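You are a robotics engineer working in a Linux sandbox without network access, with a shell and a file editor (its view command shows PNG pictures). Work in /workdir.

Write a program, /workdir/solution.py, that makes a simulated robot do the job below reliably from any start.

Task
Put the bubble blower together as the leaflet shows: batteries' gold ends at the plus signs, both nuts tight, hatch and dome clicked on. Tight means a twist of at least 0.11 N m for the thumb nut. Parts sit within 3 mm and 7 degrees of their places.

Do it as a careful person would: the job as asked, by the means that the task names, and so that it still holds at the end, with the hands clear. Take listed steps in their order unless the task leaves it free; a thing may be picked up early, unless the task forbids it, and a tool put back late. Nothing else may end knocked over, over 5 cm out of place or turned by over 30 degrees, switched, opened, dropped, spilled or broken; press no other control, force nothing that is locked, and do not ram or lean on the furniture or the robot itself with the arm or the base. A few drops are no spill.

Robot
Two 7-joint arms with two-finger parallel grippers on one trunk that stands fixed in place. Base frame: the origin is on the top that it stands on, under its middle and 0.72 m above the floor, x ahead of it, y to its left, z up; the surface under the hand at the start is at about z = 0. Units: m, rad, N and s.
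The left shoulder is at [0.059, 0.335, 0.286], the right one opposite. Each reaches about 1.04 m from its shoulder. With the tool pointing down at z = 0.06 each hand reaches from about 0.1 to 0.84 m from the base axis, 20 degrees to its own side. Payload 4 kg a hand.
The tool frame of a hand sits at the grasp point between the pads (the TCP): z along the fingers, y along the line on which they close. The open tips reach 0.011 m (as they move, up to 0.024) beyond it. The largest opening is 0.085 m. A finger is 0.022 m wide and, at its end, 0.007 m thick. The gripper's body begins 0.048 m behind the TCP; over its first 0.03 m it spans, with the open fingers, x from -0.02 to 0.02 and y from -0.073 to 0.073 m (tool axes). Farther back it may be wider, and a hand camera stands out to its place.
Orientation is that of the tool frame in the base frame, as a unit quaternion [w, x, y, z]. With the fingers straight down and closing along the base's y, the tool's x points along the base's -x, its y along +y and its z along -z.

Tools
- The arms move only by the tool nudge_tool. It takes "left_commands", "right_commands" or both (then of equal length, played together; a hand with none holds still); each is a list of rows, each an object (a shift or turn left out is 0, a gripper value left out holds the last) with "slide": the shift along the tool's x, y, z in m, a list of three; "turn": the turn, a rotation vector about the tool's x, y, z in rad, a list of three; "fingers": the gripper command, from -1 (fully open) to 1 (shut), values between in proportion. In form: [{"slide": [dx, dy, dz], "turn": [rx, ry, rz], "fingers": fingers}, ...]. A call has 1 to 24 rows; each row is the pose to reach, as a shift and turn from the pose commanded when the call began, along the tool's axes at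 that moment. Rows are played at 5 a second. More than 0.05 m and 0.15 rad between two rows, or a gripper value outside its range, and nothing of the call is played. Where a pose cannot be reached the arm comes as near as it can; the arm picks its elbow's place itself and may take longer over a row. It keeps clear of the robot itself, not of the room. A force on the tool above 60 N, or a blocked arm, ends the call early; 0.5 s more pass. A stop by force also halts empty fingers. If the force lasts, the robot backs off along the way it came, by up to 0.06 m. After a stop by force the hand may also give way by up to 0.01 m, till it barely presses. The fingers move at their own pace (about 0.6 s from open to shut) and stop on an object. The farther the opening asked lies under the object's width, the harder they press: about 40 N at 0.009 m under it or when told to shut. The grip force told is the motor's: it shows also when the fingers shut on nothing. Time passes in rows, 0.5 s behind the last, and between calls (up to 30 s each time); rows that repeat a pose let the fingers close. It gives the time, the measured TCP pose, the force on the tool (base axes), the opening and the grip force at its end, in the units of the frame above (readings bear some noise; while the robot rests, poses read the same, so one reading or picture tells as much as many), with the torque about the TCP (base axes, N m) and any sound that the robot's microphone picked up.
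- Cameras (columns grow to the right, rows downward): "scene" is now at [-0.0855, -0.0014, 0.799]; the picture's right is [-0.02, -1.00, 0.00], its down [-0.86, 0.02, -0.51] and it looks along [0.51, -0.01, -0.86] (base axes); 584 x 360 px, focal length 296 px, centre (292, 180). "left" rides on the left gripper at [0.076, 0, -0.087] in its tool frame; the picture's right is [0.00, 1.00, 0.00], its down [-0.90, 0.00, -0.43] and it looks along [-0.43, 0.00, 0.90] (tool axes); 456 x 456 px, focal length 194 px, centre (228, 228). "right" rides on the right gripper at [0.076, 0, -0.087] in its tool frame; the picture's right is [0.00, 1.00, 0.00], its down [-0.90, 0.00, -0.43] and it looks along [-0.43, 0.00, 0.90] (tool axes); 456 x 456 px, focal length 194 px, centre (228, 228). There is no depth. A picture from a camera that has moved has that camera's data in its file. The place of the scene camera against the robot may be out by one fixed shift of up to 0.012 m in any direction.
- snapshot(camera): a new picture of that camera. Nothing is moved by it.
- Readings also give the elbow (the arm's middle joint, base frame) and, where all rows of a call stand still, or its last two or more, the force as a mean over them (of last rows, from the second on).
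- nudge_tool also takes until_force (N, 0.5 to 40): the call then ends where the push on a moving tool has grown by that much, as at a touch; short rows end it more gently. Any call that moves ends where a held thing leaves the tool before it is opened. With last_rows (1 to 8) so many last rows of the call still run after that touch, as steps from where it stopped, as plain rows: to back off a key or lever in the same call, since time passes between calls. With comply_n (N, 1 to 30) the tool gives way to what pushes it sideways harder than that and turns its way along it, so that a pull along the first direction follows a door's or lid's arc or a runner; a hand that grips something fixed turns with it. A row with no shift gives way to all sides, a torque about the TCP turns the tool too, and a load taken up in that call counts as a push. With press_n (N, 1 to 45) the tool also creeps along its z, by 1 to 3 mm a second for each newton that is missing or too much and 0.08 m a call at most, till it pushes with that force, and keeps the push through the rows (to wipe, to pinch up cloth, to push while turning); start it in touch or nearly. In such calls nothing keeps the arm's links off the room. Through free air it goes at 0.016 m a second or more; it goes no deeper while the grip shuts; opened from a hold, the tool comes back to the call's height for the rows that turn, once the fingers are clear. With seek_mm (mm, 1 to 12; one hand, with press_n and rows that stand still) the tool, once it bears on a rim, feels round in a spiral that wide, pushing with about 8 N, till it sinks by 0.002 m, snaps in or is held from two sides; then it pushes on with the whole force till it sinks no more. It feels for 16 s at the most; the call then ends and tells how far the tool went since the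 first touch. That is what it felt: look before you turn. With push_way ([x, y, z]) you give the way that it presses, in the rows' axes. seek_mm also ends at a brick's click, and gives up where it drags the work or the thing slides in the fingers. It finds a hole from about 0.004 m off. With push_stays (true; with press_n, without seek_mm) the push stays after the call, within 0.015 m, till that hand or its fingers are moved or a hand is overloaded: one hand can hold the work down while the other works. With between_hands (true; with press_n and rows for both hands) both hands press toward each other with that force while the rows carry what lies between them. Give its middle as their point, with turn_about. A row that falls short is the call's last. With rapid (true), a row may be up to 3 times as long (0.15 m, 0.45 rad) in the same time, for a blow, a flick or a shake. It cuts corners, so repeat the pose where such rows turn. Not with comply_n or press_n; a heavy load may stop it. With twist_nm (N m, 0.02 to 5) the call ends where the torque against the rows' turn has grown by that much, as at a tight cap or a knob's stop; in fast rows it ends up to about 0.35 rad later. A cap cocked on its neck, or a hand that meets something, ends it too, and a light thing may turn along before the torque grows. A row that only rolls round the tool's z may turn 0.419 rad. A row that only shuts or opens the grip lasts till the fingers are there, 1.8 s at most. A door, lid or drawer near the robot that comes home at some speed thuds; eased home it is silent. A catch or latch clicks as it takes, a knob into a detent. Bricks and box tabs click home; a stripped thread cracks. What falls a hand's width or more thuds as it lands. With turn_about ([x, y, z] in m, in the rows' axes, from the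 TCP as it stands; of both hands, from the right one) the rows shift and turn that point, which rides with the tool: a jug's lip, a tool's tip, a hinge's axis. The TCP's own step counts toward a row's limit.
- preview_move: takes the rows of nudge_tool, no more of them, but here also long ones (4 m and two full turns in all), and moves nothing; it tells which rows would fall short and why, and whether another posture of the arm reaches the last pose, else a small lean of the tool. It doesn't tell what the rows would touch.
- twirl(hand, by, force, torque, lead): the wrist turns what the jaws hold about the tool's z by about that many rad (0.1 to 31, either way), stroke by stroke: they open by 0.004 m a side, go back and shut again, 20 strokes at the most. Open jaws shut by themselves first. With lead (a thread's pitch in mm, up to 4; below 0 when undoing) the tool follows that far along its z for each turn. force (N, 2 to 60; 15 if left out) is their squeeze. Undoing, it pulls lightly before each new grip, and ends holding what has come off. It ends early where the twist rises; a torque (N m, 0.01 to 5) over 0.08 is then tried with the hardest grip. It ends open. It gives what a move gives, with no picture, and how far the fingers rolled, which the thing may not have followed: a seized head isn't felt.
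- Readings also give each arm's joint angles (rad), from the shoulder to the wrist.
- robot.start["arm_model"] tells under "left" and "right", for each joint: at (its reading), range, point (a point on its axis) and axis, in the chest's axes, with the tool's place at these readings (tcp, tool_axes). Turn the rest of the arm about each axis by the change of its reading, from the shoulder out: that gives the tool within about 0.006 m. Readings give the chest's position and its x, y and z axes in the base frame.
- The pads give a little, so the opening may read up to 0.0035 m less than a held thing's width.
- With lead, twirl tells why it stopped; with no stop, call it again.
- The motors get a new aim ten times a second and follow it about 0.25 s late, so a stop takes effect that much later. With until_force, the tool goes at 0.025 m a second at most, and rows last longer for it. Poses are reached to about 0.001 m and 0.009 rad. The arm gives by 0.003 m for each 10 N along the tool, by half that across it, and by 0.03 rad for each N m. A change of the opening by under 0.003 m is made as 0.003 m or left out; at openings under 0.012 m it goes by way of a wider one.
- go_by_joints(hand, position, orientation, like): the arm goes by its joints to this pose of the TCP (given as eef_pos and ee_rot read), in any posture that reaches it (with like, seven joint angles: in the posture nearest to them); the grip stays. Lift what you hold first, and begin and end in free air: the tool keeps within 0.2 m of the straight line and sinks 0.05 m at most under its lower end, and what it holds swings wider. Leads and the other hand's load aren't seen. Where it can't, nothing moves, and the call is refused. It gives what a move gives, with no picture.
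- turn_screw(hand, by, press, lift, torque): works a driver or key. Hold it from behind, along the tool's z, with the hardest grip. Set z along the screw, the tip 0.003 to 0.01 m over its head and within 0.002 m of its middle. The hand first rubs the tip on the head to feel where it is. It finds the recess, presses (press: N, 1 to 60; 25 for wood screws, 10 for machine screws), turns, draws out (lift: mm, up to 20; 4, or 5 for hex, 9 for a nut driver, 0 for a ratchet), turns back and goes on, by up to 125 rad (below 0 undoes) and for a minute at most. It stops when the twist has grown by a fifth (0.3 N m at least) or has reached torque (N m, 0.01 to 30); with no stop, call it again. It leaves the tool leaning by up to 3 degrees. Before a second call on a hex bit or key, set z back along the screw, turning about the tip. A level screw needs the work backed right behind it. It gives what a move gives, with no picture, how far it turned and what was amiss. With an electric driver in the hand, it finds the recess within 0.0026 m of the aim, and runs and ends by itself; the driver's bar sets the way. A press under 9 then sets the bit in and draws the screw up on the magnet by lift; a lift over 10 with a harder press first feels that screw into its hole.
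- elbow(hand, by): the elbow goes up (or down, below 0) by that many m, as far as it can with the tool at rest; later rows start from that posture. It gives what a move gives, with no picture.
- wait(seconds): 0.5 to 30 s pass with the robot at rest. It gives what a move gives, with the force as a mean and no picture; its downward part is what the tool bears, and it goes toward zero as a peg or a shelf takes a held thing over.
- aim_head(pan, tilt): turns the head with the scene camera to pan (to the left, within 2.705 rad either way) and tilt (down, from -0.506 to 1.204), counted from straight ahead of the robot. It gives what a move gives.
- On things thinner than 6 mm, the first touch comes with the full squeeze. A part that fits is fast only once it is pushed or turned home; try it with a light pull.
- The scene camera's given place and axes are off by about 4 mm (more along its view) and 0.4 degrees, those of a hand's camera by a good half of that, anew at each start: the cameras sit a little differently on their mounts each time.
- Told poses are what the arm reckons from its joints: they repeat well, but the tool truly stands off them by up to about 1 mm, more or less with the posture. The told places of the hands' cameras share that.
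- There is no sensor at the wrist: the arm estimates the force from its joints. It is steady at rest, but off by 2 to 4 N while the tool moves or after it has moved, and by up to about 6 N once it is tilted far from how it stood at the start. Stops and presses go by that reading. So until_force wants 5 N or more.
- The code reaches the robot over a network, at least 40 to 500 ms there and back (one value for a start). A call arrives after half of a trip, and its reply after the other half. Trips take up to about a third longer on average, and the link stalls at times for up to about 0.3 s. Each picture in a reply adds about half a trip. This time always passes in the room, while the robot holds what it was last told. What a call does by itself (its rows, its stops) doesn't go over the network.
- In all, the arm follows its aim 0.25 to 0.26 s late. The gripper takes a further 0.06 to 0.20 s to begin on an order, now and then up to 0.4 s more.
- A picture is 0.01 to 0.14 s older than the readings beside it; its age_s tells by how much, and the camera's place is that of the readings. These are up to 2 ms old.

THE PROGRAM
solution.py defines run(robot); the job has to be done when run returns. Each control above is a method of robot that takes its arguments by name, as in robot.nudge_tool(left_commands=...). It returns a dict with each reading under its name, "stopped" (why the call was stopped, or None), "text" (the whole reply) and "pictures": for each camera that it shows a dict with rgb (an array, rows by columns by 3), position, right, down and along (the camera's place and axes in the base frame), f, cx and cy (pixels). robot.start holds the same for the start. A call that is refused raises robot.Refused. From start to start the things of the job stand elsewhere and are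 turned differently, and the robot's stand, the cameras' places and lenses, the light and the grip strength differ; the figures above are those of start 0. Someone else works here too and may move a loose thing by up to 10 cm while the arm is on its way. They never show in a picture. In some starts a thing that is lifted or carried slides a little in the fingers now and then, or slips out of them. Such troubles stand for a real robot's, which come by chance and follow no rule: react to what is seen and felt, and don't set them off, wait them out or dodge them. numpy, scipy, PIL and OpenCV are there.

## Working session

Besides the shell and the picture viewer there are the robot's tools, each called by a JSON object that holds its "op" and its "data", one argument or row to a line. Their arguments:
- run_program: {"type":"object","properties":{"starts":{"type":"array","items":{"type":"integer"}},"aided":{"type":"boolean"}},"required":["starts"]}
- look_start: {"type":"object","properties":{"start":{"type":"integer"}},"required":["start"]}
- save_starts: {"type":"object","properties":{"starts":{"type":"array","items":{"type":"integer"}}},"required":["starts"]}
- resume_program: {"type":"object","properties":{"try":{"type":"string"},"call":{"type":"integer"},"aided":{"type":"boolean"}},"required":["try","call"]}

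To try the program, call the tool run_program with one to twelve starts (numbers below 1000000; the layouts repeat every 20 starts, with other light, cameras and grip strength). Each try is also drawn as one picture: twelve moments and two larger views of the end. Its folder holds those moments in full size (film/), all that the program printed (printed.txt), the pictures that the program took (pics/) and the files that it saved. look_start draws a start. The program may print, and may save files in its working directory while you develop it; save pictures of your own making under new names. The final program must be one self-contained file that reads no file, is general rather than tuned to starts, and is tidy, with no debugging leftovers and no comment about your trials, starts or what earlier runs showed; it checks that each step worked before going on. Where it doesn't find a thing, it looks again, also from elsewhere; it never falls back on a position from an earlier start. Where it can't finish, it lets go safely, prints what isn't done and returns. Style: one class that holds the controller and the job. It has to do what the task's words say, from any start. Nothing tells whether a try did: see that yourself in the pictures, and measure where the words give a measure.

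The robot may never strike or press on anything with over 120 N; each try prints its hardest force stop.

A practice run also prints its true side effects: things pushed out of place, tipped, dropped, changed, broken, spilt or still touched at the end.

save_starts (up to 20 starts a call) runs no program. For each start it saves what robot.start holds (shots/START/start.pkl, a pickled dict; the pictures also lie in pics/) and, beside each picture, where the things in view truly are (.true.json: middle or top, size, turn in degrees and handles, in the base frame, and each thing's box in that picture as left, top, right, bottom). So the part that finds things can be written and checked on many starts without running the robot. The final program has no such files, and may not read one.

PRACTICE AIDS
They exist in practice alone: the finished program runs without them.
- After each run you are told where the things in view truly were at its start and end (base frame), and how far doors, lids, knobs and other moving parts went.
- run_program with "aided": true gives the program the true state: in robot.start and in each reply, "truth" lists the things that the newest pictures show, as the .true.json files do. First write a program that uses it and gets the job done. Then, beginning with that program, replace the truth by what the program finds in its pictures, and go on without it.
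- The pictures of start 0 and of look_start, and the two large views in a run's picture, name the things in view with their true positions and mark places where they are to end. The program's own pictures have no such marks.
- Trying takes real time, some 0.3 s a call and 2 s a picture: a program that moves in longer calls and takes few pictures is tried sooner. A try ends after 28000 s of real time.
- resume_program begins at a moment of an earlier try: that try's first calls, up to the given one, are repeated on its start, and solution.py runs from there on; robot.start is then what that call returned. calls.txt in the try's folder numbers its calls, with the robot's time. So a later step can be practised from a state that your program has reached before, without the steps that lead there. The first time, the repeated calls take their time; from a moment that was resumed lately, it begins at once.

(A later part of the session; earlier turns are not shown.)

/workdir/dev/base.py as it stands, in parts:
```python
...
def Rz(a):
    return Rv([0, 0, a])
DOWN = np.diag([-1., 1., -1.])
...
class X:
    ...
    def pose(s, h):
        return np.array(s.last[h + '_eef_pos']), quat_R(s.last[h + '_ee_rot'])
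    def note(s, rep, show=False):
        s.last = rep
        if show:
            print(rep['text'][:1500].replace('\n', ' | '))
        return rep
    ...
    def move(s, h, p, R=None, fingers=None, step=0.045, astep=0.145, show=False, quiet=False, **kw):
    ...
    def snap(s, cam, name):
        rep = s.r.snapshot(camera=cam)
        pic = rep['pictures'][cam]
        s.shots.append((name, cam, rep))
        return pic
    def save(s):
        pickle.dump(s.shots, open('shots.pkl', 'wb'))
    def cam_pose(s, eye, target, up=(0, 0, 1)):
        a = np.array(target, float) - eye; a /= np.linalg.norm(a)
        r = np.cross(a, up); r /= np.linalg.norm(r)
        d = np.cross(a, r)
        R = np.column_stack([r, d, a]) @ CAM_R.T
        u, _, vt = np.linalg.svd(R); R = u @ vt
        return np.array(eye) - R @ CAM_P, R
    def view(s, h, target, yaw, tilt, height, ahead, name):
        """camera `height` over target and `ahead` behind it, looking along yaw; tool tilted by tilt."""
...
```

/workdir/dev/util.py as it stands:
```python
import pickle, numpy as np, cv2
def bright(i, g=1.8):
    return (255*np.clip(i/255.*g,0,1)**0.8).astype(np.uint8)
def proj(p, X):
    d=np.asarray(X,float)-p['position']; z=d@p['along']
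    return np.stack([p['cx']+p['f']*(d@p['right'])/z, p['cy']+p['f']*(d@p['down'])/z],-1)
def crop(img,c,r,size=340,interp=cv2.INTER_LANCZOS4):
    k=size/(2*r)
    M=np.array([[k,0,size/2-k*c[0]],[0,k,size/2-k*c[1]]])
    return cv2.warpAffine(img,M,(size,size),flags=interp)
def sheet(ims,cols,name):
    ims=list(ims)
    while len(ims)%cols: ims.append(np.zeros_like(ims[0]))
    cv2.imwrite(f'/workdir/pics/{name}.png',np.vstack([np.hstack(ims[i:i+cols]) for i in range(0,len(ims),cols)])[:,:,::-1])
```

View /workdir/pics/p1.png

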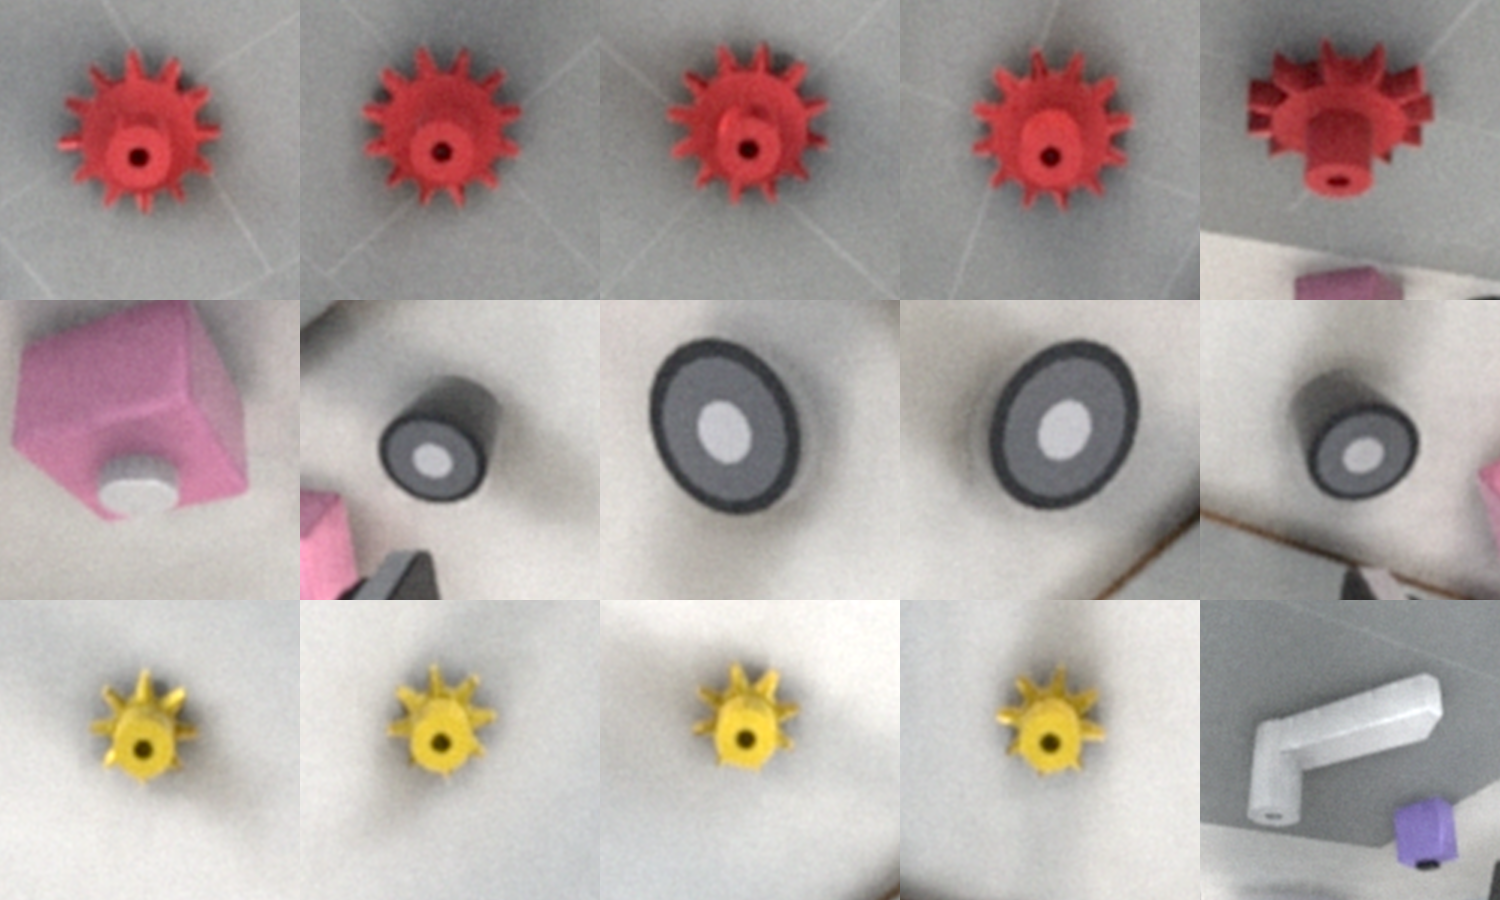

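View /workdir/pics/p2.png

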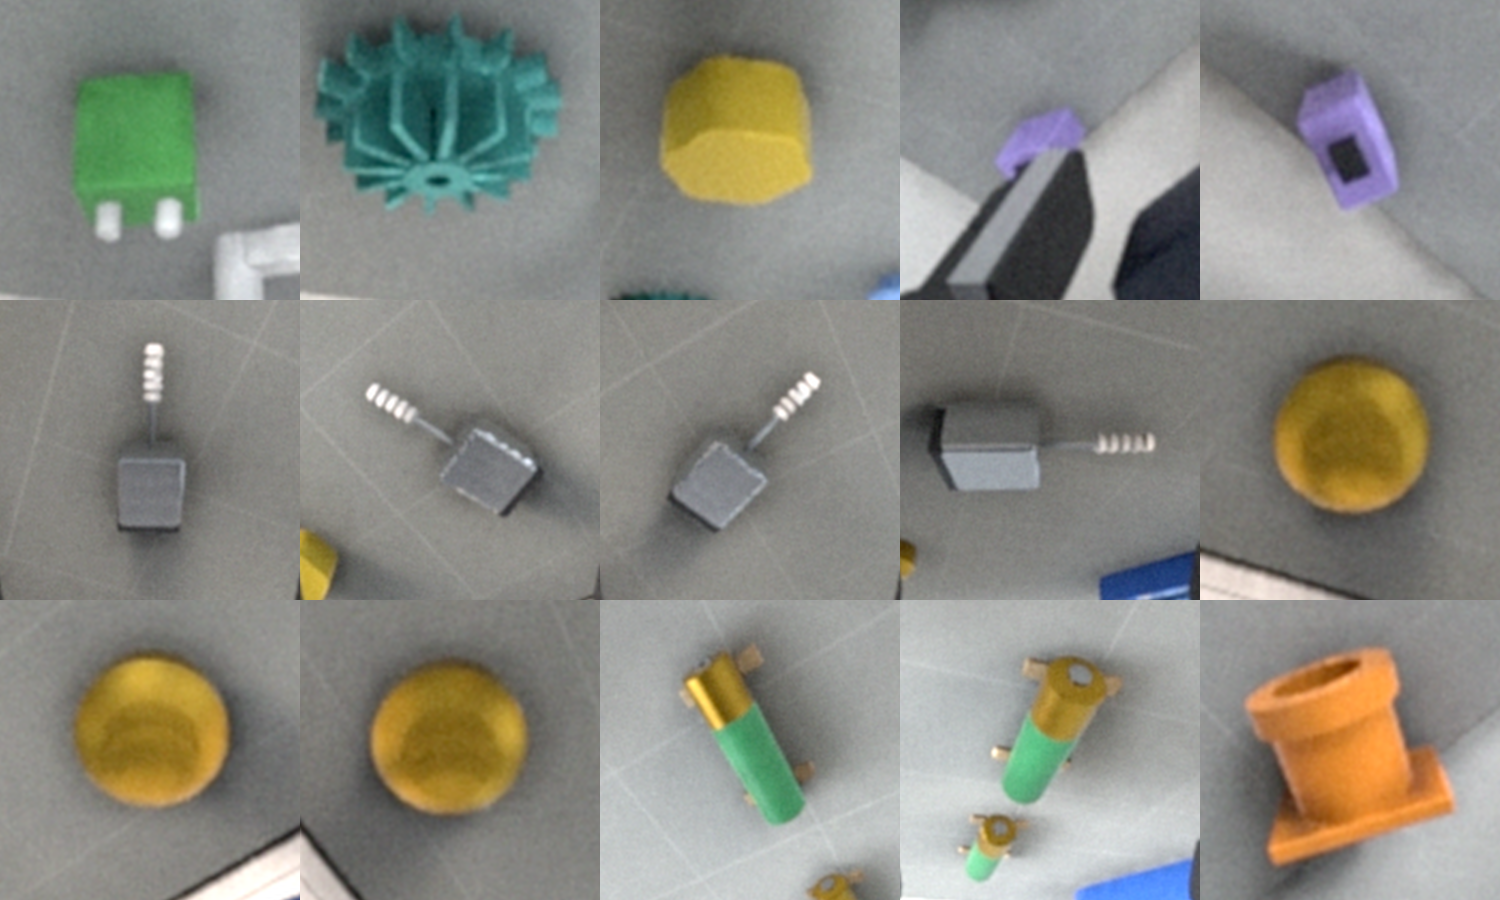

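```bash
cd /workdir; cat >> dev/util.py <<'EOF'
def Rzz(a):
    c,s=np.cos(a),np.sin(a); return np.array([[c,-s,0],[s,c,0],[0,0,1.]])
def ortho(p, R, t, z, box, k, img=None):
    """box=(x0,x1,y0,y1) mm in object frame, k px/mm, z mm. Returns image, valid"""
    x0,x1,y0,y1=box
    xs=x0+(np.arange(int((x1-x0)*k))+.5)/k; ys=y1-(np.arange(int((y1-y0)*k))+.5)/k
    X=np.stack([*np.meshgrid(xs,ys),np.full((len(ys),len(xs)),z)],-1)/1000
    uv=proj(p,X@R.T+t).astype(np.float32)-0.5
    im=cv2.remap(p['rgb'] if img is None else img,uv[...,0],uv[...,1],cv2.INTER_CUBIC)
    ok=(uv[...,0]>1)&(uv[...,0]<454)&(uv[...,1]>1)&(uv[...,1]<255)
    return im,ok,uv
def grid(im,box,k,step=10):
    x0,x1,y0,y1=box; im=im.copy(); o=im.copy()
    for x in range(int(np.ceil(x0/step))*step,int(x1)+1,step):
        u=int(round((x-x0)*k)); cv2.line(o,(u,0),(u,im.shape[0]),(255,255,0),1); cv2.putText(im,str(x),(u+1,12),0,0.38,(255,0,0),1)
    for y in range(int(np.ceil(y0/step))*step,int(y1)+1,step):
        v=int(round((y1-y)*k)); cv2.line(o,(0,v),(im.shape[1],v),(255,255,0),1); cv2.putText(im,str(y),(1,v-2),0,0.38,(255,0,0),1)
    return (0.75*im+0.25*o).astype(np.uint8)
EOF
cat > dev/ba0.py <<'EOF'
import sys; sys.path.insert(0,'/workdir/dev')
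from util import *
from scipy.optimize import least_squares
from scipy.spatial.transform import Rotation as Rot
S=[s for s in pickle.load(open('/workdir/runs/004_start0/shots.pkl','rb')) if s[0][0]=='b' or s[0][:3]=='all']
P=[r['pictures'][c] for n,c,r in S]
R=Rzz(np.radians(63)); t=np.array([0.576,0.087,0.006])
box=(-130,130,-95,95); k=2.0
def corr(p,m):
    A=np.column_stack([p['right'],p['down'],p['along']]); B=A@Rot.from_rotvec(m[3:]).as_matrix()
    return dict(p,position=p['position']+A@m[:3],right=B[:,0],down=B[:,1],along=B[:,2])
G=[cv2.GaussianBlur(np.log(p['rgb'][:,:,1].astype(np.float32)+8),(0,0),1.0) for p in P]
def cost(m,z,sig):
    ims=[];oks=[]
    for p,g in zip(P,G):
        im,ok,_=ortho(corr(p,m),R,t,z,box,1.0,g); im=cv2.GaussianBlur(im,(0,0),sig)-cv2.GaussianBlur(im,(0,0),4*sig); ims.append(im); oks.append(ok)
    ims=np.array(ims);oks=np.array(oks)
    mean=(ims*oks).sum(0)/np.maximum(oks.sum(0),1)
    return -(mean**2*oks.sum(0)).sum()/ (ims**2*oks).sum()
from scipy.optimize import minimize
sc=np.array([.001]*3+[.003]*3)
m=np.zeros(6)
for z in range(0,30,2): print(z,round(cost(m,z,1.0),3),end='; ')
r=minimize(lambda v:cost(v[:6]*sc,v[6],0.8)+1e-3*(v[:6]**2).sum(),np.r_[m,16],method='Powell',options=dict(maxfev=500,xtol=0.02,ftol=1e-4))
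print(r.x,r.fun); m=r.x[:6]*sc
np.save('/workdir/dev/m004.npy',m)
for z in range(0,30,1): print(z,round(cost(m,z,0.6),3),end='; ')
EOF
time python3 dev/ba0.py
```

```text
0 -0.157; 2 -0.192; 4 -0.235; 6 -0.285; 8 -0.331; 10 -0.345; 12 -0.316; 14 -0.269; 16 -0.223; 18 -0.188; 20 -0.164; 22 -0.148; 24 -0.139; 26 -0.133; 28 -0.128; [ 1.07722259  0.26799326 -0.98513478  0.23626572 -0.12541871 -1.03201598
 10.152831  ] -0.37845081889263843
0 -0.115; 1 -0.129; 2 -0.145; 3 -0.163; 4 -0.182; 5 -0.205; 6 -0.234; 7 -0.271; 8 -0.312; 9 -0.347; 10 -0.365; 11 -0.355; 12 -0.33; 13 -0.297; 14 -0.262; 15 -0.226; 16 -0.196; 17 -0.172; 18 -0.154; 19 -0.139; 20 -0.127; 21 -0.118; 22 -0.111; 23 -0.108; 24 -0.106; 25 -0.105; 26 -0.103; 27 -0.102; 28 -0.101; 29 -0.101; 
real	0m32.008s
user	0m30.262s
sys	0m1.313s
```

```bash
cd /workdir; cat > dev/comp.py <<'EOF'
import sys; sys.path.insert(0,'/workdir/dev')
from util import *
from scipy.spatial.transform import Rotation as Rot
S=[s for s in pickle.load(open('/workdir/runs/004_start0/shots.pkl','rb')) if s[0][0]=='b' or s[0][:3]=='all']
m=np.load('/workdir/dev/m004.npy')
def corr(p,m):
    A=np.column_stack([p['right'],p['down'],p['along']]); B=A@Rot.from_rotvec(m[3:]).as_matrix()
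    return dict(p,position=p['position']+A@m[:3],right=B[:,0],down=B[:,1],along=B[:,2])
P=[corr(r['pictures'][c],m) for n,c,r in S]
R=Rzz(np.radians(63)); t=np.array([0.576,0.087,0.006])
def comp(z,box,k,pw=6):
    acc=0;W=0
    for p in P:
        im,ok,uv=ortho(p,R,t,z,box,k)
        res=np.abs(np.gradient(uv[...,0],axis=0)*np.gradient(uv[...,1],axis=1)-np.gradient(uv[...,0],axis=1)*np.gradient(uv[...,1],axis=0))
        w=ok*(cv2.blur(res,(9,9))*k*k)**(pw/2)
        acc=acc+im*w[...,None];W=W+w
    return bright(acc/(W[...,None]+1e-9),2.0)
if __name__=='__main__':
    box=(-125,125,-92,92)
    sheet([grid(comp(10,box,6,3),box,6)],1,'c1')
EOF
python3 dev/comp.py
```

```text
(no output)
```

View /workdir/pics/c1.png

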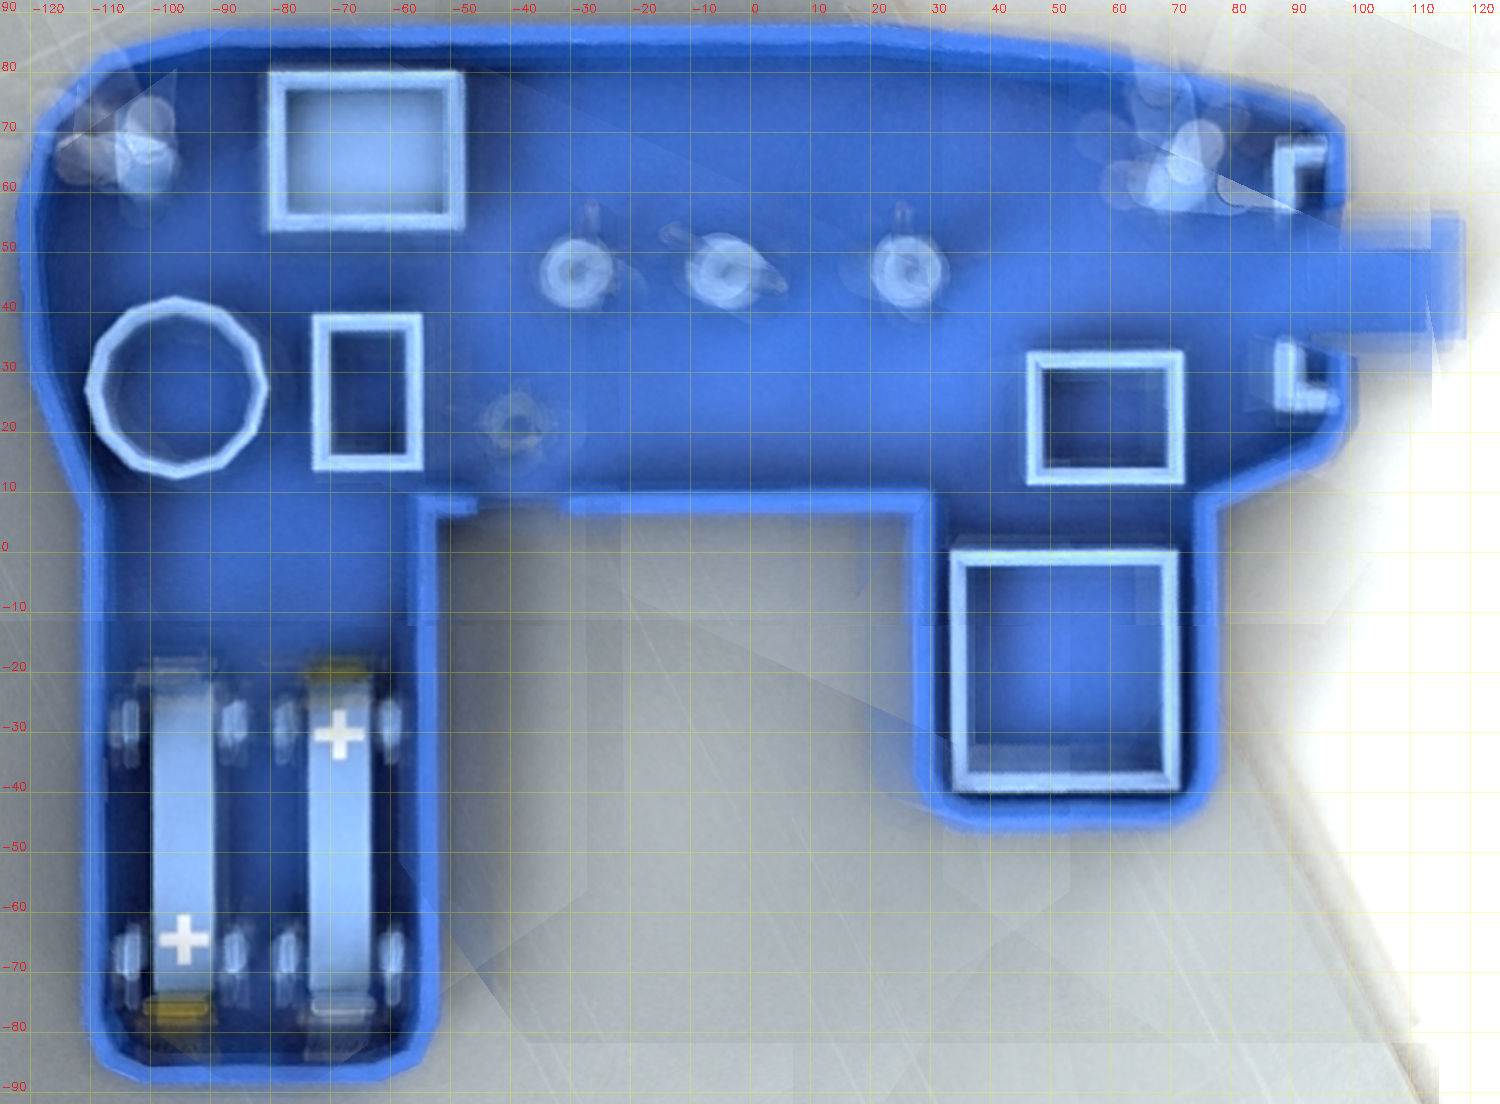

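```bash
cd /workdir; python3 -c "
import sys; sys.path.insert(0,'dev')
from util import *
ims=[]
for s in range(20):
    d=pickle.load(open(f'shots/{s}/start.pkl','rb'))
    o=[]
    for c in ('left','right'):
        im=d['pictures'][c]['rgb']; g=im[:,:,1].astype(np.float32)
        gx=np.hypot(cv2.Sobel(g,-1,1,0),cv2.Sobel(g,-1,0,1)); g2=cv2.GaussianBlur(g,(0,0),2); gx2=np.hypot(cv2.Sobel(g2,-1,1,0),cv2.Sobel(g2,-1,0,1))
        sel=gx2>np.percentile(gx2,98)
        o.append((round(float(np.percentile(gx[sel],90)/np.percentile(gx2[sel],90)),2),round(float(np.median(np.abs(g-cv2.GaussianBlur(g,(0,0),1.5))[:250])),2),im[:250].mean((0,1)).round().tolist()))
    ims.append(cv2.resize(d['pictures']['left']['rgb'],(300,300),interpolation=cv2.INTER_AREA))
    print(s,o)
sheet(ims,5,'p1')
"

```

```text
0 [(2.4, 1.22, [87.0, 90.0, 90.0]), (1.86, 0.98, [71.0, 71.0, 72.0])]
1 [(1.86, 0.63, [75.0, 77.0, 74.0]), (2.58, 0.79, [74.0, 76.0, 76.0])]
2 [(2.24, 1.25, [91.0, 95.0, 94.0]), (2.44, 1.76, [85.0, 92.0, 96.0])]
3 [(2.39, 1.46, [92.0, 96.0, 91.0]), (2.6, 1.58, [76.0, 77.0, 74.0])]
4 [(2.09, 0.65, [73.0, 76.0, 75.0]), (2.13, 1.1, [79.0, 83.0, 86.0])]
5 [(2.37, 1.23, [97.0, 96.0, 94.0]), (2.34, 1.1, [93.0, 100.0, 102.0])]
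6 [(1.87, 0.82, [70.0, 71.0, 68.0]), (2.12, 0.86, [68.0, 69.0, 67.0])]
7 [(2.04, 0.66, [71.0, 76.0, 79.0]), (2.27, 0.75, [74.0, 77.0, 78.0])]
8 [(1.83, 0.55, [85.0, 82.0, 75.0]), (2.58, 0.98, [71.0, 69.0, 66.0])]
9 [(1.82, 0.79, [79.0, 82.0, 83.0]), (2.38, 1.53, [101.0, 106.0, 108.0])]
10 [(2.1, 1.47, [82.0, 81.0, 77.0]), (2.57, 1.04, [80.0, 79.0, 79.0])]
11 [(1.81, 0.98, [84.0, 86.0, 82.0]), (2.04, 0.85, [71.0, 74.0, 71.0])]
12 [(2.46, 1.01, [72.0, 77.0, 77.0]), (2.38, 0.78, [74.0, 77.0, 75.0])]
13 [(2.44, 1.56, [93.0, 90.0, 83.0]), (2.38, 0.75, [88.0, 89.0, 87.0])]
14 [(2.39, 0.87, [82.0, 83.0, 81.0]), (2.42, 1.09, [116.0, 116.0, 115.0])]
15 [(2.56, 1.37, [103.0, 98.0, 94.0]), (2.03, 1.82, [83.0, 80.0, 76.0])]
16 [(2.64, 0.63, [82.0, 84.0, 80.0]), (1.95, 0.93, [83.0, 82.0, 83.0])]
17 [(2.47, 0.59, [76.0, 75.0, 70.0]), (2.34, 0.82, [83.0, 88.0, 87.0])]
18 [(2.33, 1.25, [88.0, 85.0, 84.0]), (2.08, 0.85, [83.0, 83.0, 86.0])]
19 [(2.49, 1.16, [74.0, 71.0, 68.0]), (2.48, 1.54, [72.0, 73.0, 74.0])]
```

View /workdir/pics/p1.png

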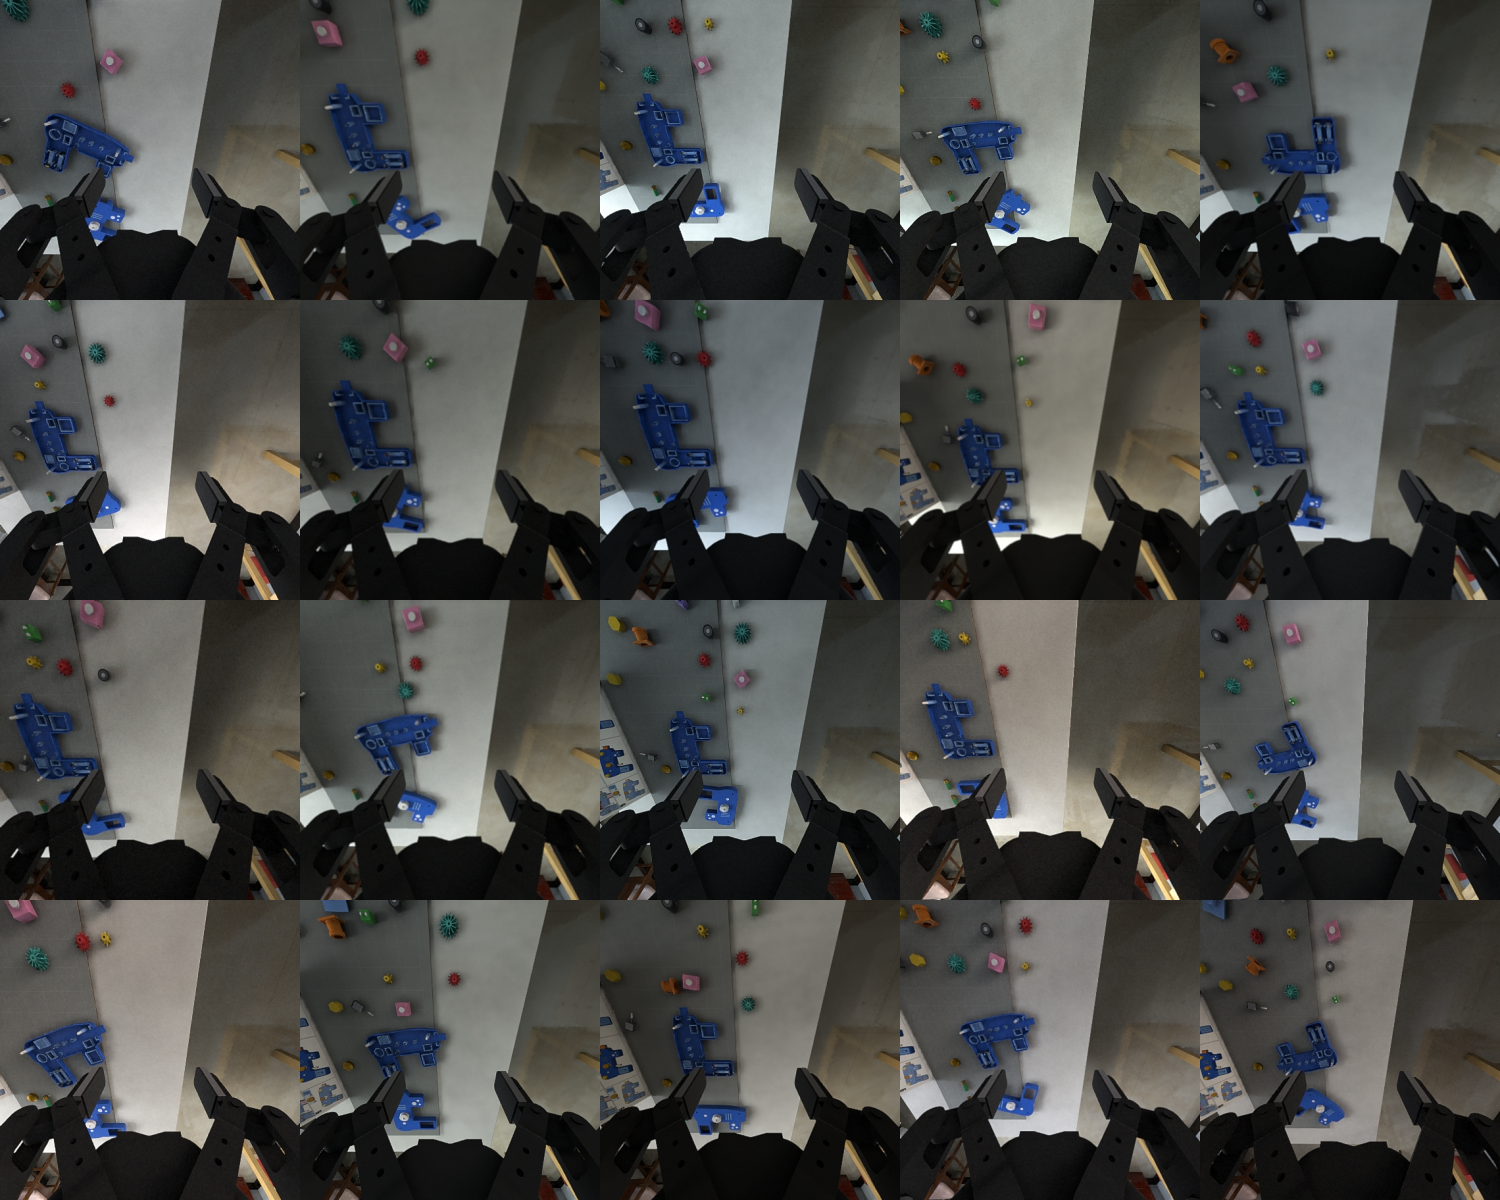

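```bash
cd /workdir; cat dev/base.py > solution.py; cat >> solution.py <<'EOF'

def run(robot):
    x = X(robot)
    k = 0
    x.move('right', [0.35, -0.1, 0.30], Rz(0.3) @ DOWN)
    x.move('left', [0.5, 0.28, 0.14], Rz(-1.57) @ DOWN)
    for f in (-1, -0.5, 0, 0.3, 0.6, 0.8, 1):
        x.note(robot.nudge_tool(left_commands=[{'fingers': f}] * 3))
        print(f, x.last['left_width'], x.last['left_grasp_force'])
        x.snap('left', f'fing{f}_{x.last["left_width"]}')
    # gripper seen from the other hand
    x.move('left', [0.45, 0.2, 0.2], Rz(-1.57) @ DOWN)
    p, R = x.cam_pose(np.array([0.45, -0.06, 0.27]), [0.45, 0.2, 0.27], up=(0, 0, -1))
    x.move('right', p + [0, -0.05, 0.03], R); x.move('right', p, R)
    for yaw in (-1.57, 3.14, 1.57):
        x.move('left', [0.45, 0.2, 0.2], Rz(yaw) @ DOWN)
        for f in (-1, 0.6):
            x.note(robot.nudge_tool(left_commands=[{'fingers': f}] * 3))
            x.snap('right', f'grip{yaw}_{x.last["left_width"]}')
            x.shots[-1][2]['other'] = x.pose('left')
    x.move('right', [0.35, -0.2, 0.40], Rz(0.5) @ DOWN)
    x.move('right', [0.3, -0.38, 0.42], Rz(0.5) @ DOWN)
    h = 'left'
    c = np.array([0.535, 0.066, 0.015]); B = Rz(math.radians(99))
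    for yaw, (dx, dy) in [(1.2, (-0.08, -0.045)), (2.2, (-0.08, -0.045)), (1.7, (0.09, 0.04)), (0.6, (0.09, 0.04)), (-1.4, (0.09, 0.04)), (-1.4, (0.0, 0.04)), (-1.4, (-0.08, -0.045)), (-0.9, (-0.08, 0.05))]:
        x.view(h, c + B @ [dx, dy, 0], yaw, 0.55, 0.09, 0.08, f'body{k}'); k += 1
    x.move(h, [0.6, 0.1, 0.15])
    for yaw, tilt in ((-1.2, 0.0), (-0.75, 0.45), (0.3, 0.45), (0.9, 0.1)):
        for c in ((0.78, 0.0), (0.79, 0.09), (0.85, 0.04)):
            x.view(h, [c[0], c[1], 0.03], yaw, tilt, 0.145, 0.06, f'cover{k}'); k += 1
    for c in ((0.74, 0.02), (0.79, 0.03)):
        x.view(h, [c[0], c[1], 0.03], 0.3, 0.7, 0.085, 0.11, f'cover{k}'); k += 1
    x.move(h, [0.5, 0.1, 0.15])
    parts = {'nozzle': (0.226, -0.053), 'motor': (0.393, -0.044), 'speaker': (0.185, 0.083), 'sgear': (0.319, 0.037), 'switch': (0.125, 0.142), 'tank': (0.391, 0.066), 'pump': (0.207, 0.02)}
    for yaw, tilt, ht, ah in ((1.2, 0.1, 0.11, 0.04), (2.9, 0.1, 0.11, 0.04), (-2.3, 0.1, 0.11, 0.04), (-1.3, 0.5, 0.07, 0.08)):
        for n, p in parts.items():
            x.view(h, [p[0], p[1], 0.015], yaw, tilt, ht, ah, f'{n}{k}'); k += 1
        x.move(h, [0.35, 0.05, 0.12])
    x.save()
EOF
```

```text
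(no output)
```

{"op": "run_program", "data": {
  "starts": [16],
  "aided": true
}}

```text
start 16: the program ran to its end; ended at 214 s after 168 calls; force stops 0; side effects: none; picture: runs/006_start16/film.png
truly, at the start (base frame, m): bubble blower body middle [0.535, 0.066, 0.029], turned 99.0 degrees; toy motor middle [0.393, -0.044, 0.014], turned 53.0 degrees; soap pump middle [0.207, 0.02, 0.02], turned -91.0 degrees; toy speaker middle [0.185, 0.083, 0.017], turned -23.0 degrees; soap tank middle [0.391, 0.066, 0.02], turned -88.0 degrees; toy trigger middle [0.088, 0.027, 0.019], turned 9.0 degrees; large gear middle [0.32, 0.202, 0.009], turned -115.0 degrees; small gear middle [0.319, 0.037, 0.015], turned 20.0 degrees; bubble blower cover middle [0.793, 0.046, 0.026], turned 180.0 degrees; fan wheel middle [0.217, 0.189, 0.009], turned 37.0 degrees; bubble nozzle middle [0.226, -0.053, 0.02], turned 9.0 degrees; battery middle [0.84, -0.086, 0.013], turned 180.0 degrees; toy switch middle [0.125, 0.142, 0.019], turned -7.0 degrees; battery middle [0.755, -0.086, 0.013], turned 180.0 degrees; thumb nut middle [0.386, -0.118, 0.014], turned 59.0 degrees; thumb nut middle [0.227, -0.156, 0.014], turned -94.0 degrees
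truly, at the end (base frame, m): bubble blower body middle [0.535, 0.066, 0.029], turned 99.0 degrees; toy motor middle [0.393, -0.044, 0.014], turned 53.0 degrees; soap pump middle [0.207, 0.02, 0.02], turned -91.0 degrees; toy speaker middle [0.185, 0.083, 0.017], turned -23.0 degrees; soap tank middle [0.391, 0.066, 0.02], turned -88.0 degrees; toy trigger middle [0.088, 0.027, 0.019], turned 9.0 degrees; large gear middle [0.32, 0.202, 0.009], turned -115.0 degrees; small gear middle [0.319, 0.037, 0.015], turned 20.0 degrees; bubble blower cover middle [0.793, 0.046, 0.026], turned 180.0 degrees; fan wheel middle [0.217, 0.189, 0.009], turned 37.0 degrees; bubble nozzle middle [0.226, -0.053, 0.02], turned 9.0 degrees; battery middle [0.84, -0.086, 0.013], turned 180.0 degrees; toy switch middle [0.125, 0.142, 0.019], turned -7.0 degrees; battery middle [0.755, -0.086, 0.013], turned 180.0 degrees; thumb nut middle [0.386, -0.118, 0.014], turned 59.0 degrees; thumb nut middle [0.227, -0.156, 0.014], turned -94.0 degrees
eg 0.23 None q [1.389, 0.487, 0.332, 2.431, -0.639, 0.387, -0.234] t 153.1
move left [0.276  0.0476 0.046 ] err mm [-0.2  0.6  0.2] deg 0.46 None q [1.182, 0.62, 0.438, 2.091, -0.529, 0.627, -0.112] t 157.0
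skip switch33 0.089 [ 1.4   0.4   0.14  2.53 -0.81  0.19 -0.22]
move left [0.348  0.0766 0.046 ] err mm [-0.1  0.7 -0.1] deg 0.52 None q [1.012, 0.674, 0.471, 1.976, -0.501, 0.716, 0.03] t 160.6
move left [0.164  0.0306 0.046 ] err mm [ 0.2  0.8 -0. ] deg 0.33 None q [1.447, 0.564, 0.403, 2.231, -0.604, 0.534, -0.309] t 164.8
move left [0.35 0.05 0.12] err mm [ 0.   0.  -0.6] deg 0.2 None q [1.1, 0.56, 0.545, 1.854, -0.403, 0.937, -0.11] t 166.9
move left [ 0.1965 -0.086   0.046 ] err mm [ 0.3  0.6 -0.2] deg 0.45 None q [1.625, 0.731, 0.653, 1.941, -0.822, 0.73, -1.286] t 170.7
move left [ 0.3635 -0.077   0.046 ] err mm [-0.5 -0.1 -0.2] deg 0.32 None q [1.276, 0.855, 0.675, 1.658, -0.775, 0.916, -1.1] t 175.2
move left [0.1555 0.05   0.046 ] err mm [ 1.2 -0.5 -0.2] deg 0.42 None q [1.543, 0.531, 0.539, 2.396, -1.007, 0.429, -0.949] t 180.4
move left [0.2895 0.004  0.046 ] err mm [-0.1  0.5  0.3] deg 0.23 None q [1.339, 0.688, 0.66, 2.047, -0.836, 0.696, -0.941] t 185.0
skip switch40 0.064 [ 1.53  0.43  0.32  2.53 -1.32  0.22 -0.78]
move left [0.3615 0.033  0.046 ] err mm [ 0.4 -1.5  0.2] deg 0.24 None q [1.154, 0.733, 0.665, 1.943, -0.799, 0.768, -0.827] t 189.3
move left [ 0.1775 -0.013   0.046 ] err mm [ 1.1 -0.2 -0.3] deg 0.47 None q [1.613, 0.628, 0.632, 2.183, -0.894, 0.59, -1.122] t 193.4
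move left [0.35 0.05 0.12] err mm [-0.6  0.8 -0.3] deg 0.16 None q [1.239, 0.565, 0.791, 1.951, -0.639, 0.906, -0.927] t 196.0
move left [ 0.2336 -0.0804  0.0451] err mm [ 0.3 -0.3 -0.6] deg 0.23 None q [1.644, 0.745, 0.757, 2.37, -2.135, 0.661, -0.927] t 199.8
move left [ 0.4006 -0.0714  0.0451] err mm [ 0.3 -0.2  0.5] deg 0.45 None q [1.187, 0.805, 0.696, 2.056, -1.721, 0.724, -1.051] t 205.1
skip speaker45 0.18 [ 1.44  0.61  0.68  2.53 -2.4   0.85 -0.33]
move left [0.3266 0.0096 0.0451] err mm [ 0.3  0.8 -0.4] deg 0.49 None q [1.199, 0.733, 0.754, 2.396, -1.92, 0.81, -0.679] t 208.8
skip switch47 0.376 [ 1.6   0.02  0.48  2.53 -2.92  0.47 -0.04]
move left [0.3986 0.0386 0.0451] err mm [ 0.6  0.3 -0.4] deg 0.22 None q [0.993, 0.766, 0.754, 2.257, -1.74, 0.857, -0.71] t 212.4
skip pump49 0.043 [ 1.52  0.69  0.68  2.53 -2.33  0.75 -0.56]
move left [0.35 0.05 0.12] err mm [-0.8  0.5  0.5] deg 0.55 None q [1.121, 0.459, 0.822, 2.363, -1.487, 0.717, -0.923] t 213.9
```

```bash
cd /workdir; head -12 runs/006_start16/printed.txt | cut -c1-120; python3 -c "
import sys; sys.path.insert(0,'dev')
from util import *
S=pickle.load(open('runs/006_start16/shots.pkl','rb'))
print([s[0] for s in S])
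g=lambda pre:[bright(r['pictures'][c]['rgb'],2.2) for n,c,r in S if n.startswith(pre)]
sheet([cv2.resize(i,(380,380)) for i in g('fing')[::2]+g('grip')[:4]],4,'p1')
sheet([cv2.resize(i[:300,:],None,fx=1.7,fy=1.7,interpolation=cv2.INTER_CUBIC) for i in g('body')[:4]],2,'p2')
"

```

```text
move right [ 0.35 -0.1   0.3 ] err mm [ 0.  -0.3  0.1] deg 0.26 None q [0.0, 0.257, -0.843, 1.679, 0.201, 1.295, 2.56] t
move left [0.5  0.28 0.14] err mm [-0.4  0.3 -0.3] deg 0.3 None q [0.391, 0.52, 0.408, 1.789, -0.262, 0.883, -1.44] t 9.
-1 0.0852 0.0
-0.5 0.0644 0.1
0 0.0424 0.0
0.3 0.0304 0.1
0.6 0.0172 0.0
0.8 0.0085 0.1
1 0.0 31.2
move left [0.45 0.2  0.2 ] err mm [0.2 0.1 0.1] deg 0.16 None q [0.637, 0.368, 0.429, 1.799, -0.176, 1.011, -1.714] t 22
move right [0.45   0.0013 0.331 ] err mm [ 0.  -0.3  0.3] deg 0.29 None q [-0.082, 0.407, -0.284, 1.911, -1.244, 1.075, 
move right [0.45   0.0513 0.301 ] err mm [-0.6  0.7 -0.2] deg 0.36 None q [0.019, 0.49, -0.326, 1.911, -1.335, 0.942, -0
['fing-1_0.0852', 'fing-0.5_0.0644', 'fing0_0.0424', 'fing0.3_0.0304', 'fing0.6_0.0172', 'fing0.8_0.0085', 'fing1_0.0', 'grip-1.57_0.0848', 'grip-1.57_0.0172', 'grip3.14_0.0852', 'grip3.14_0.0175', 'grip1.57_0.0852', 'grip1.57_0.0164', 'body0', 'body2', 'body3', 'body4', 'body5', 'body6', 'body7', 'cover11', 'cover12', 'cover15', 'cover20', 'cover21', 'nozzle22', 'motor23', 'speaker24', 'sgear25', 'tank27', 'pump28', 'nozzle29', 'motor30', 'speaker31', 'sgear32', 'tank34', 'pump35', 'nozzle36', 'motor37', 'speaker38', 'sgear39', 'tank41', 'pump42', 'nozzle43', 'motor44', 'sgear46', 'tank48']
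```

View /workdir/pics/p1.png

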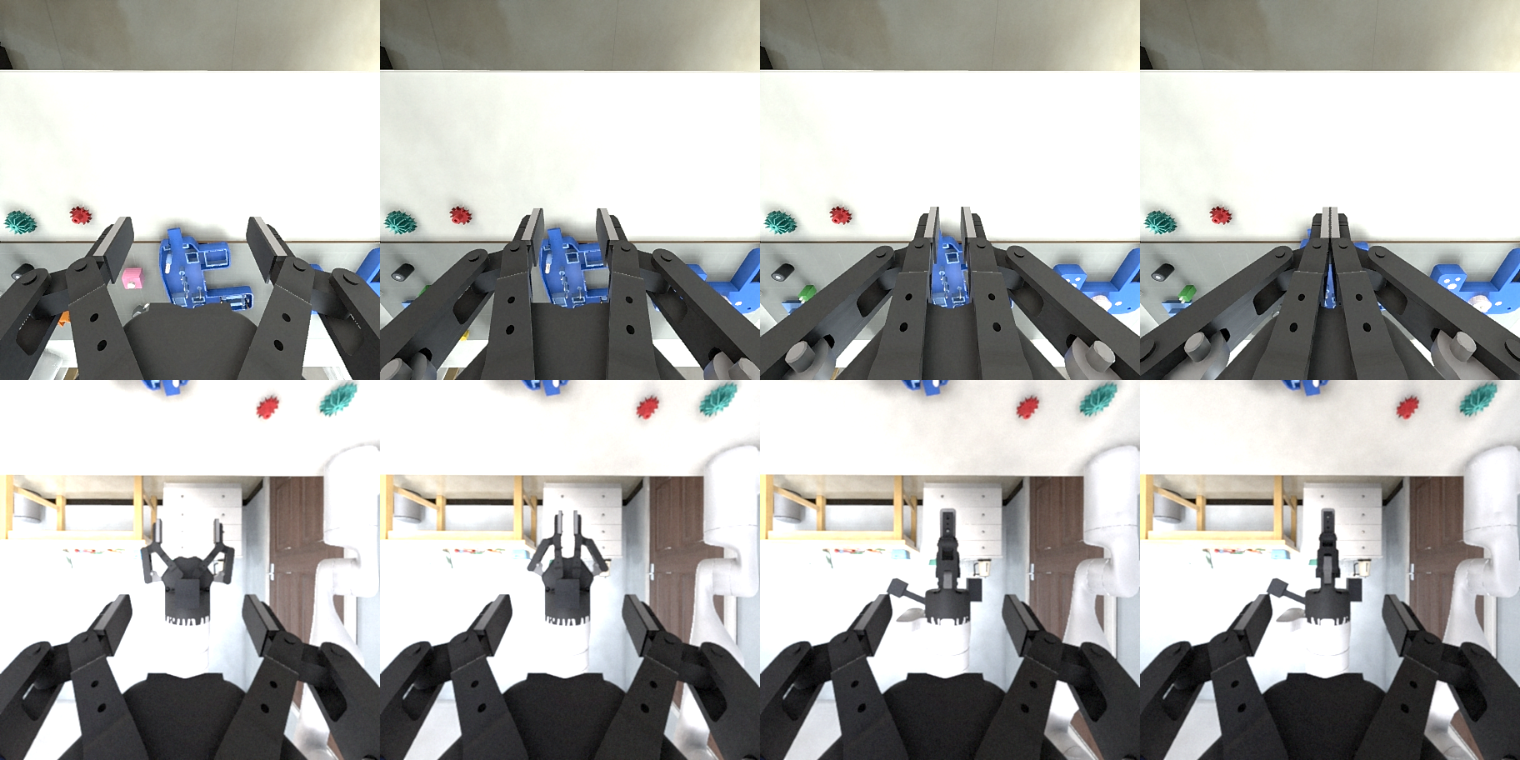

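View /workdir/pics/p2.png

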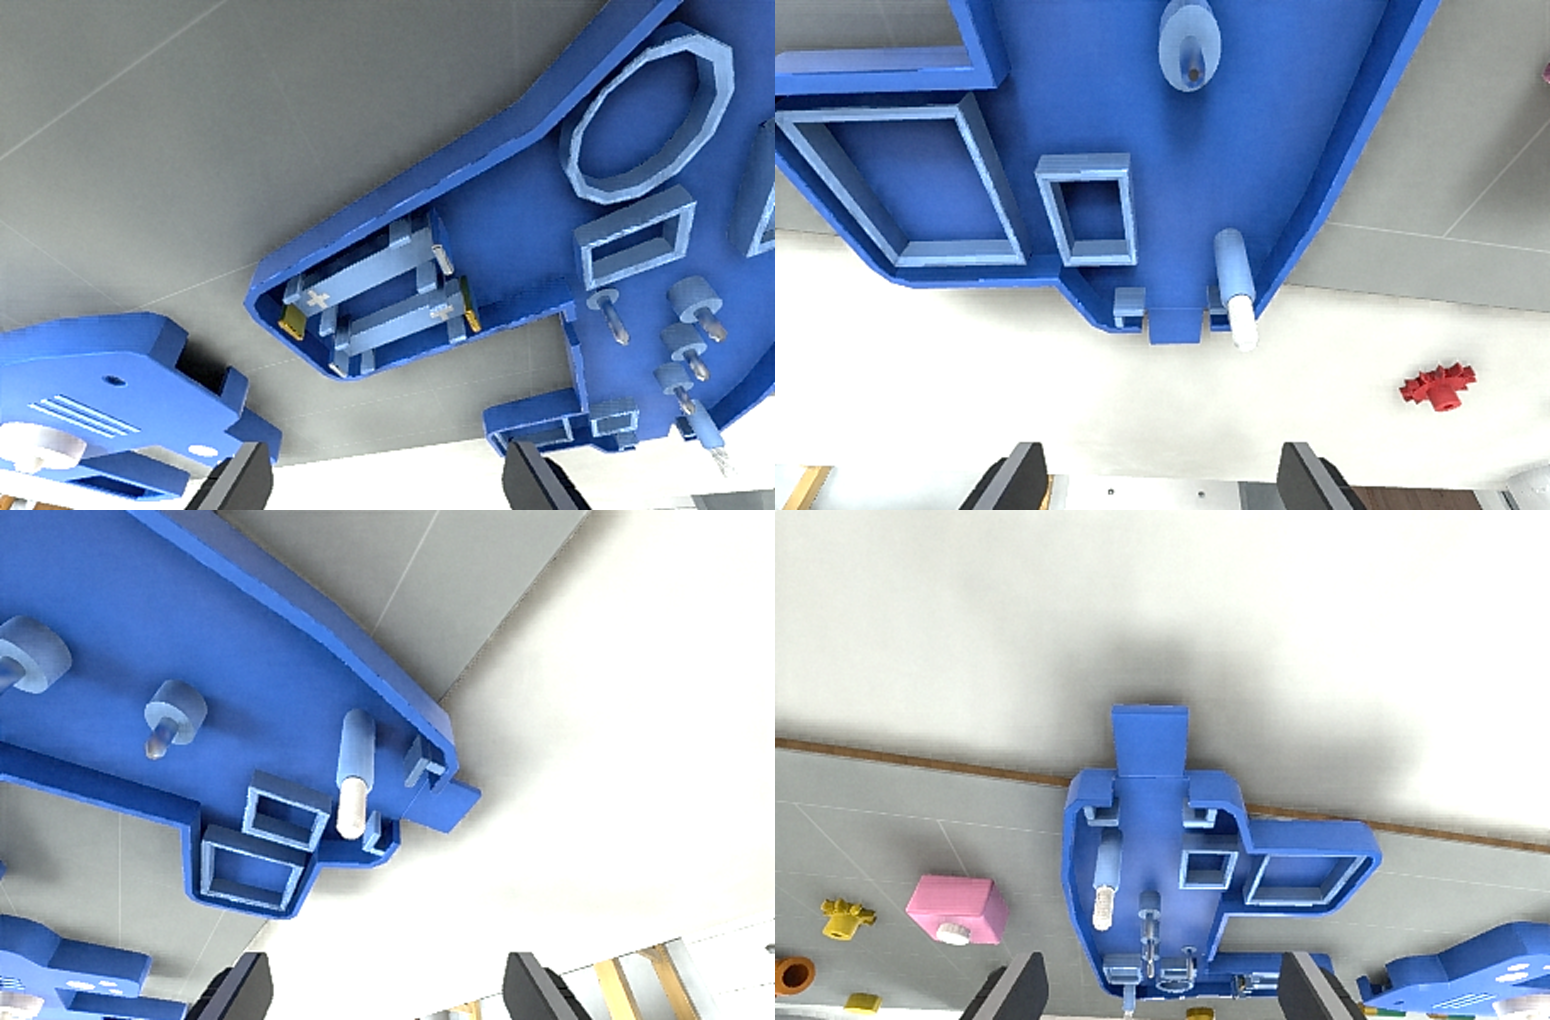

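```bash
cd /workdir; python3 -c "
import sys; sys.path.insert(0,'dev')
from util import *
S=pickle.load(open('runs/006_start16/shots.pkl','rb'))
g=lambda pre:[r['pictures'][c] for n,c,r in S if n.startswith(pre)]
a=[cv2.resize(bright(p['rgb'][:330,:],1.3),None,fx=1.7,fy=1.7,interpolation=cv2.INTER_CUBIC) for p in g('cover')]
sheet([a[0],a[2],a[3],a[4]],2,'p1')
ims=[crop(bright(p['rgb'],2),proj(p,[0.226,-0.053,0.018]),60,330) for p in g('nozzle')]+[crop(bright(p['rgb'],2),proj(p,[0.393,-0.044,0.014]),75,330) for p in g('motor')]
sheet(ims,4,'p2')
"

```

```text
(no output)
```

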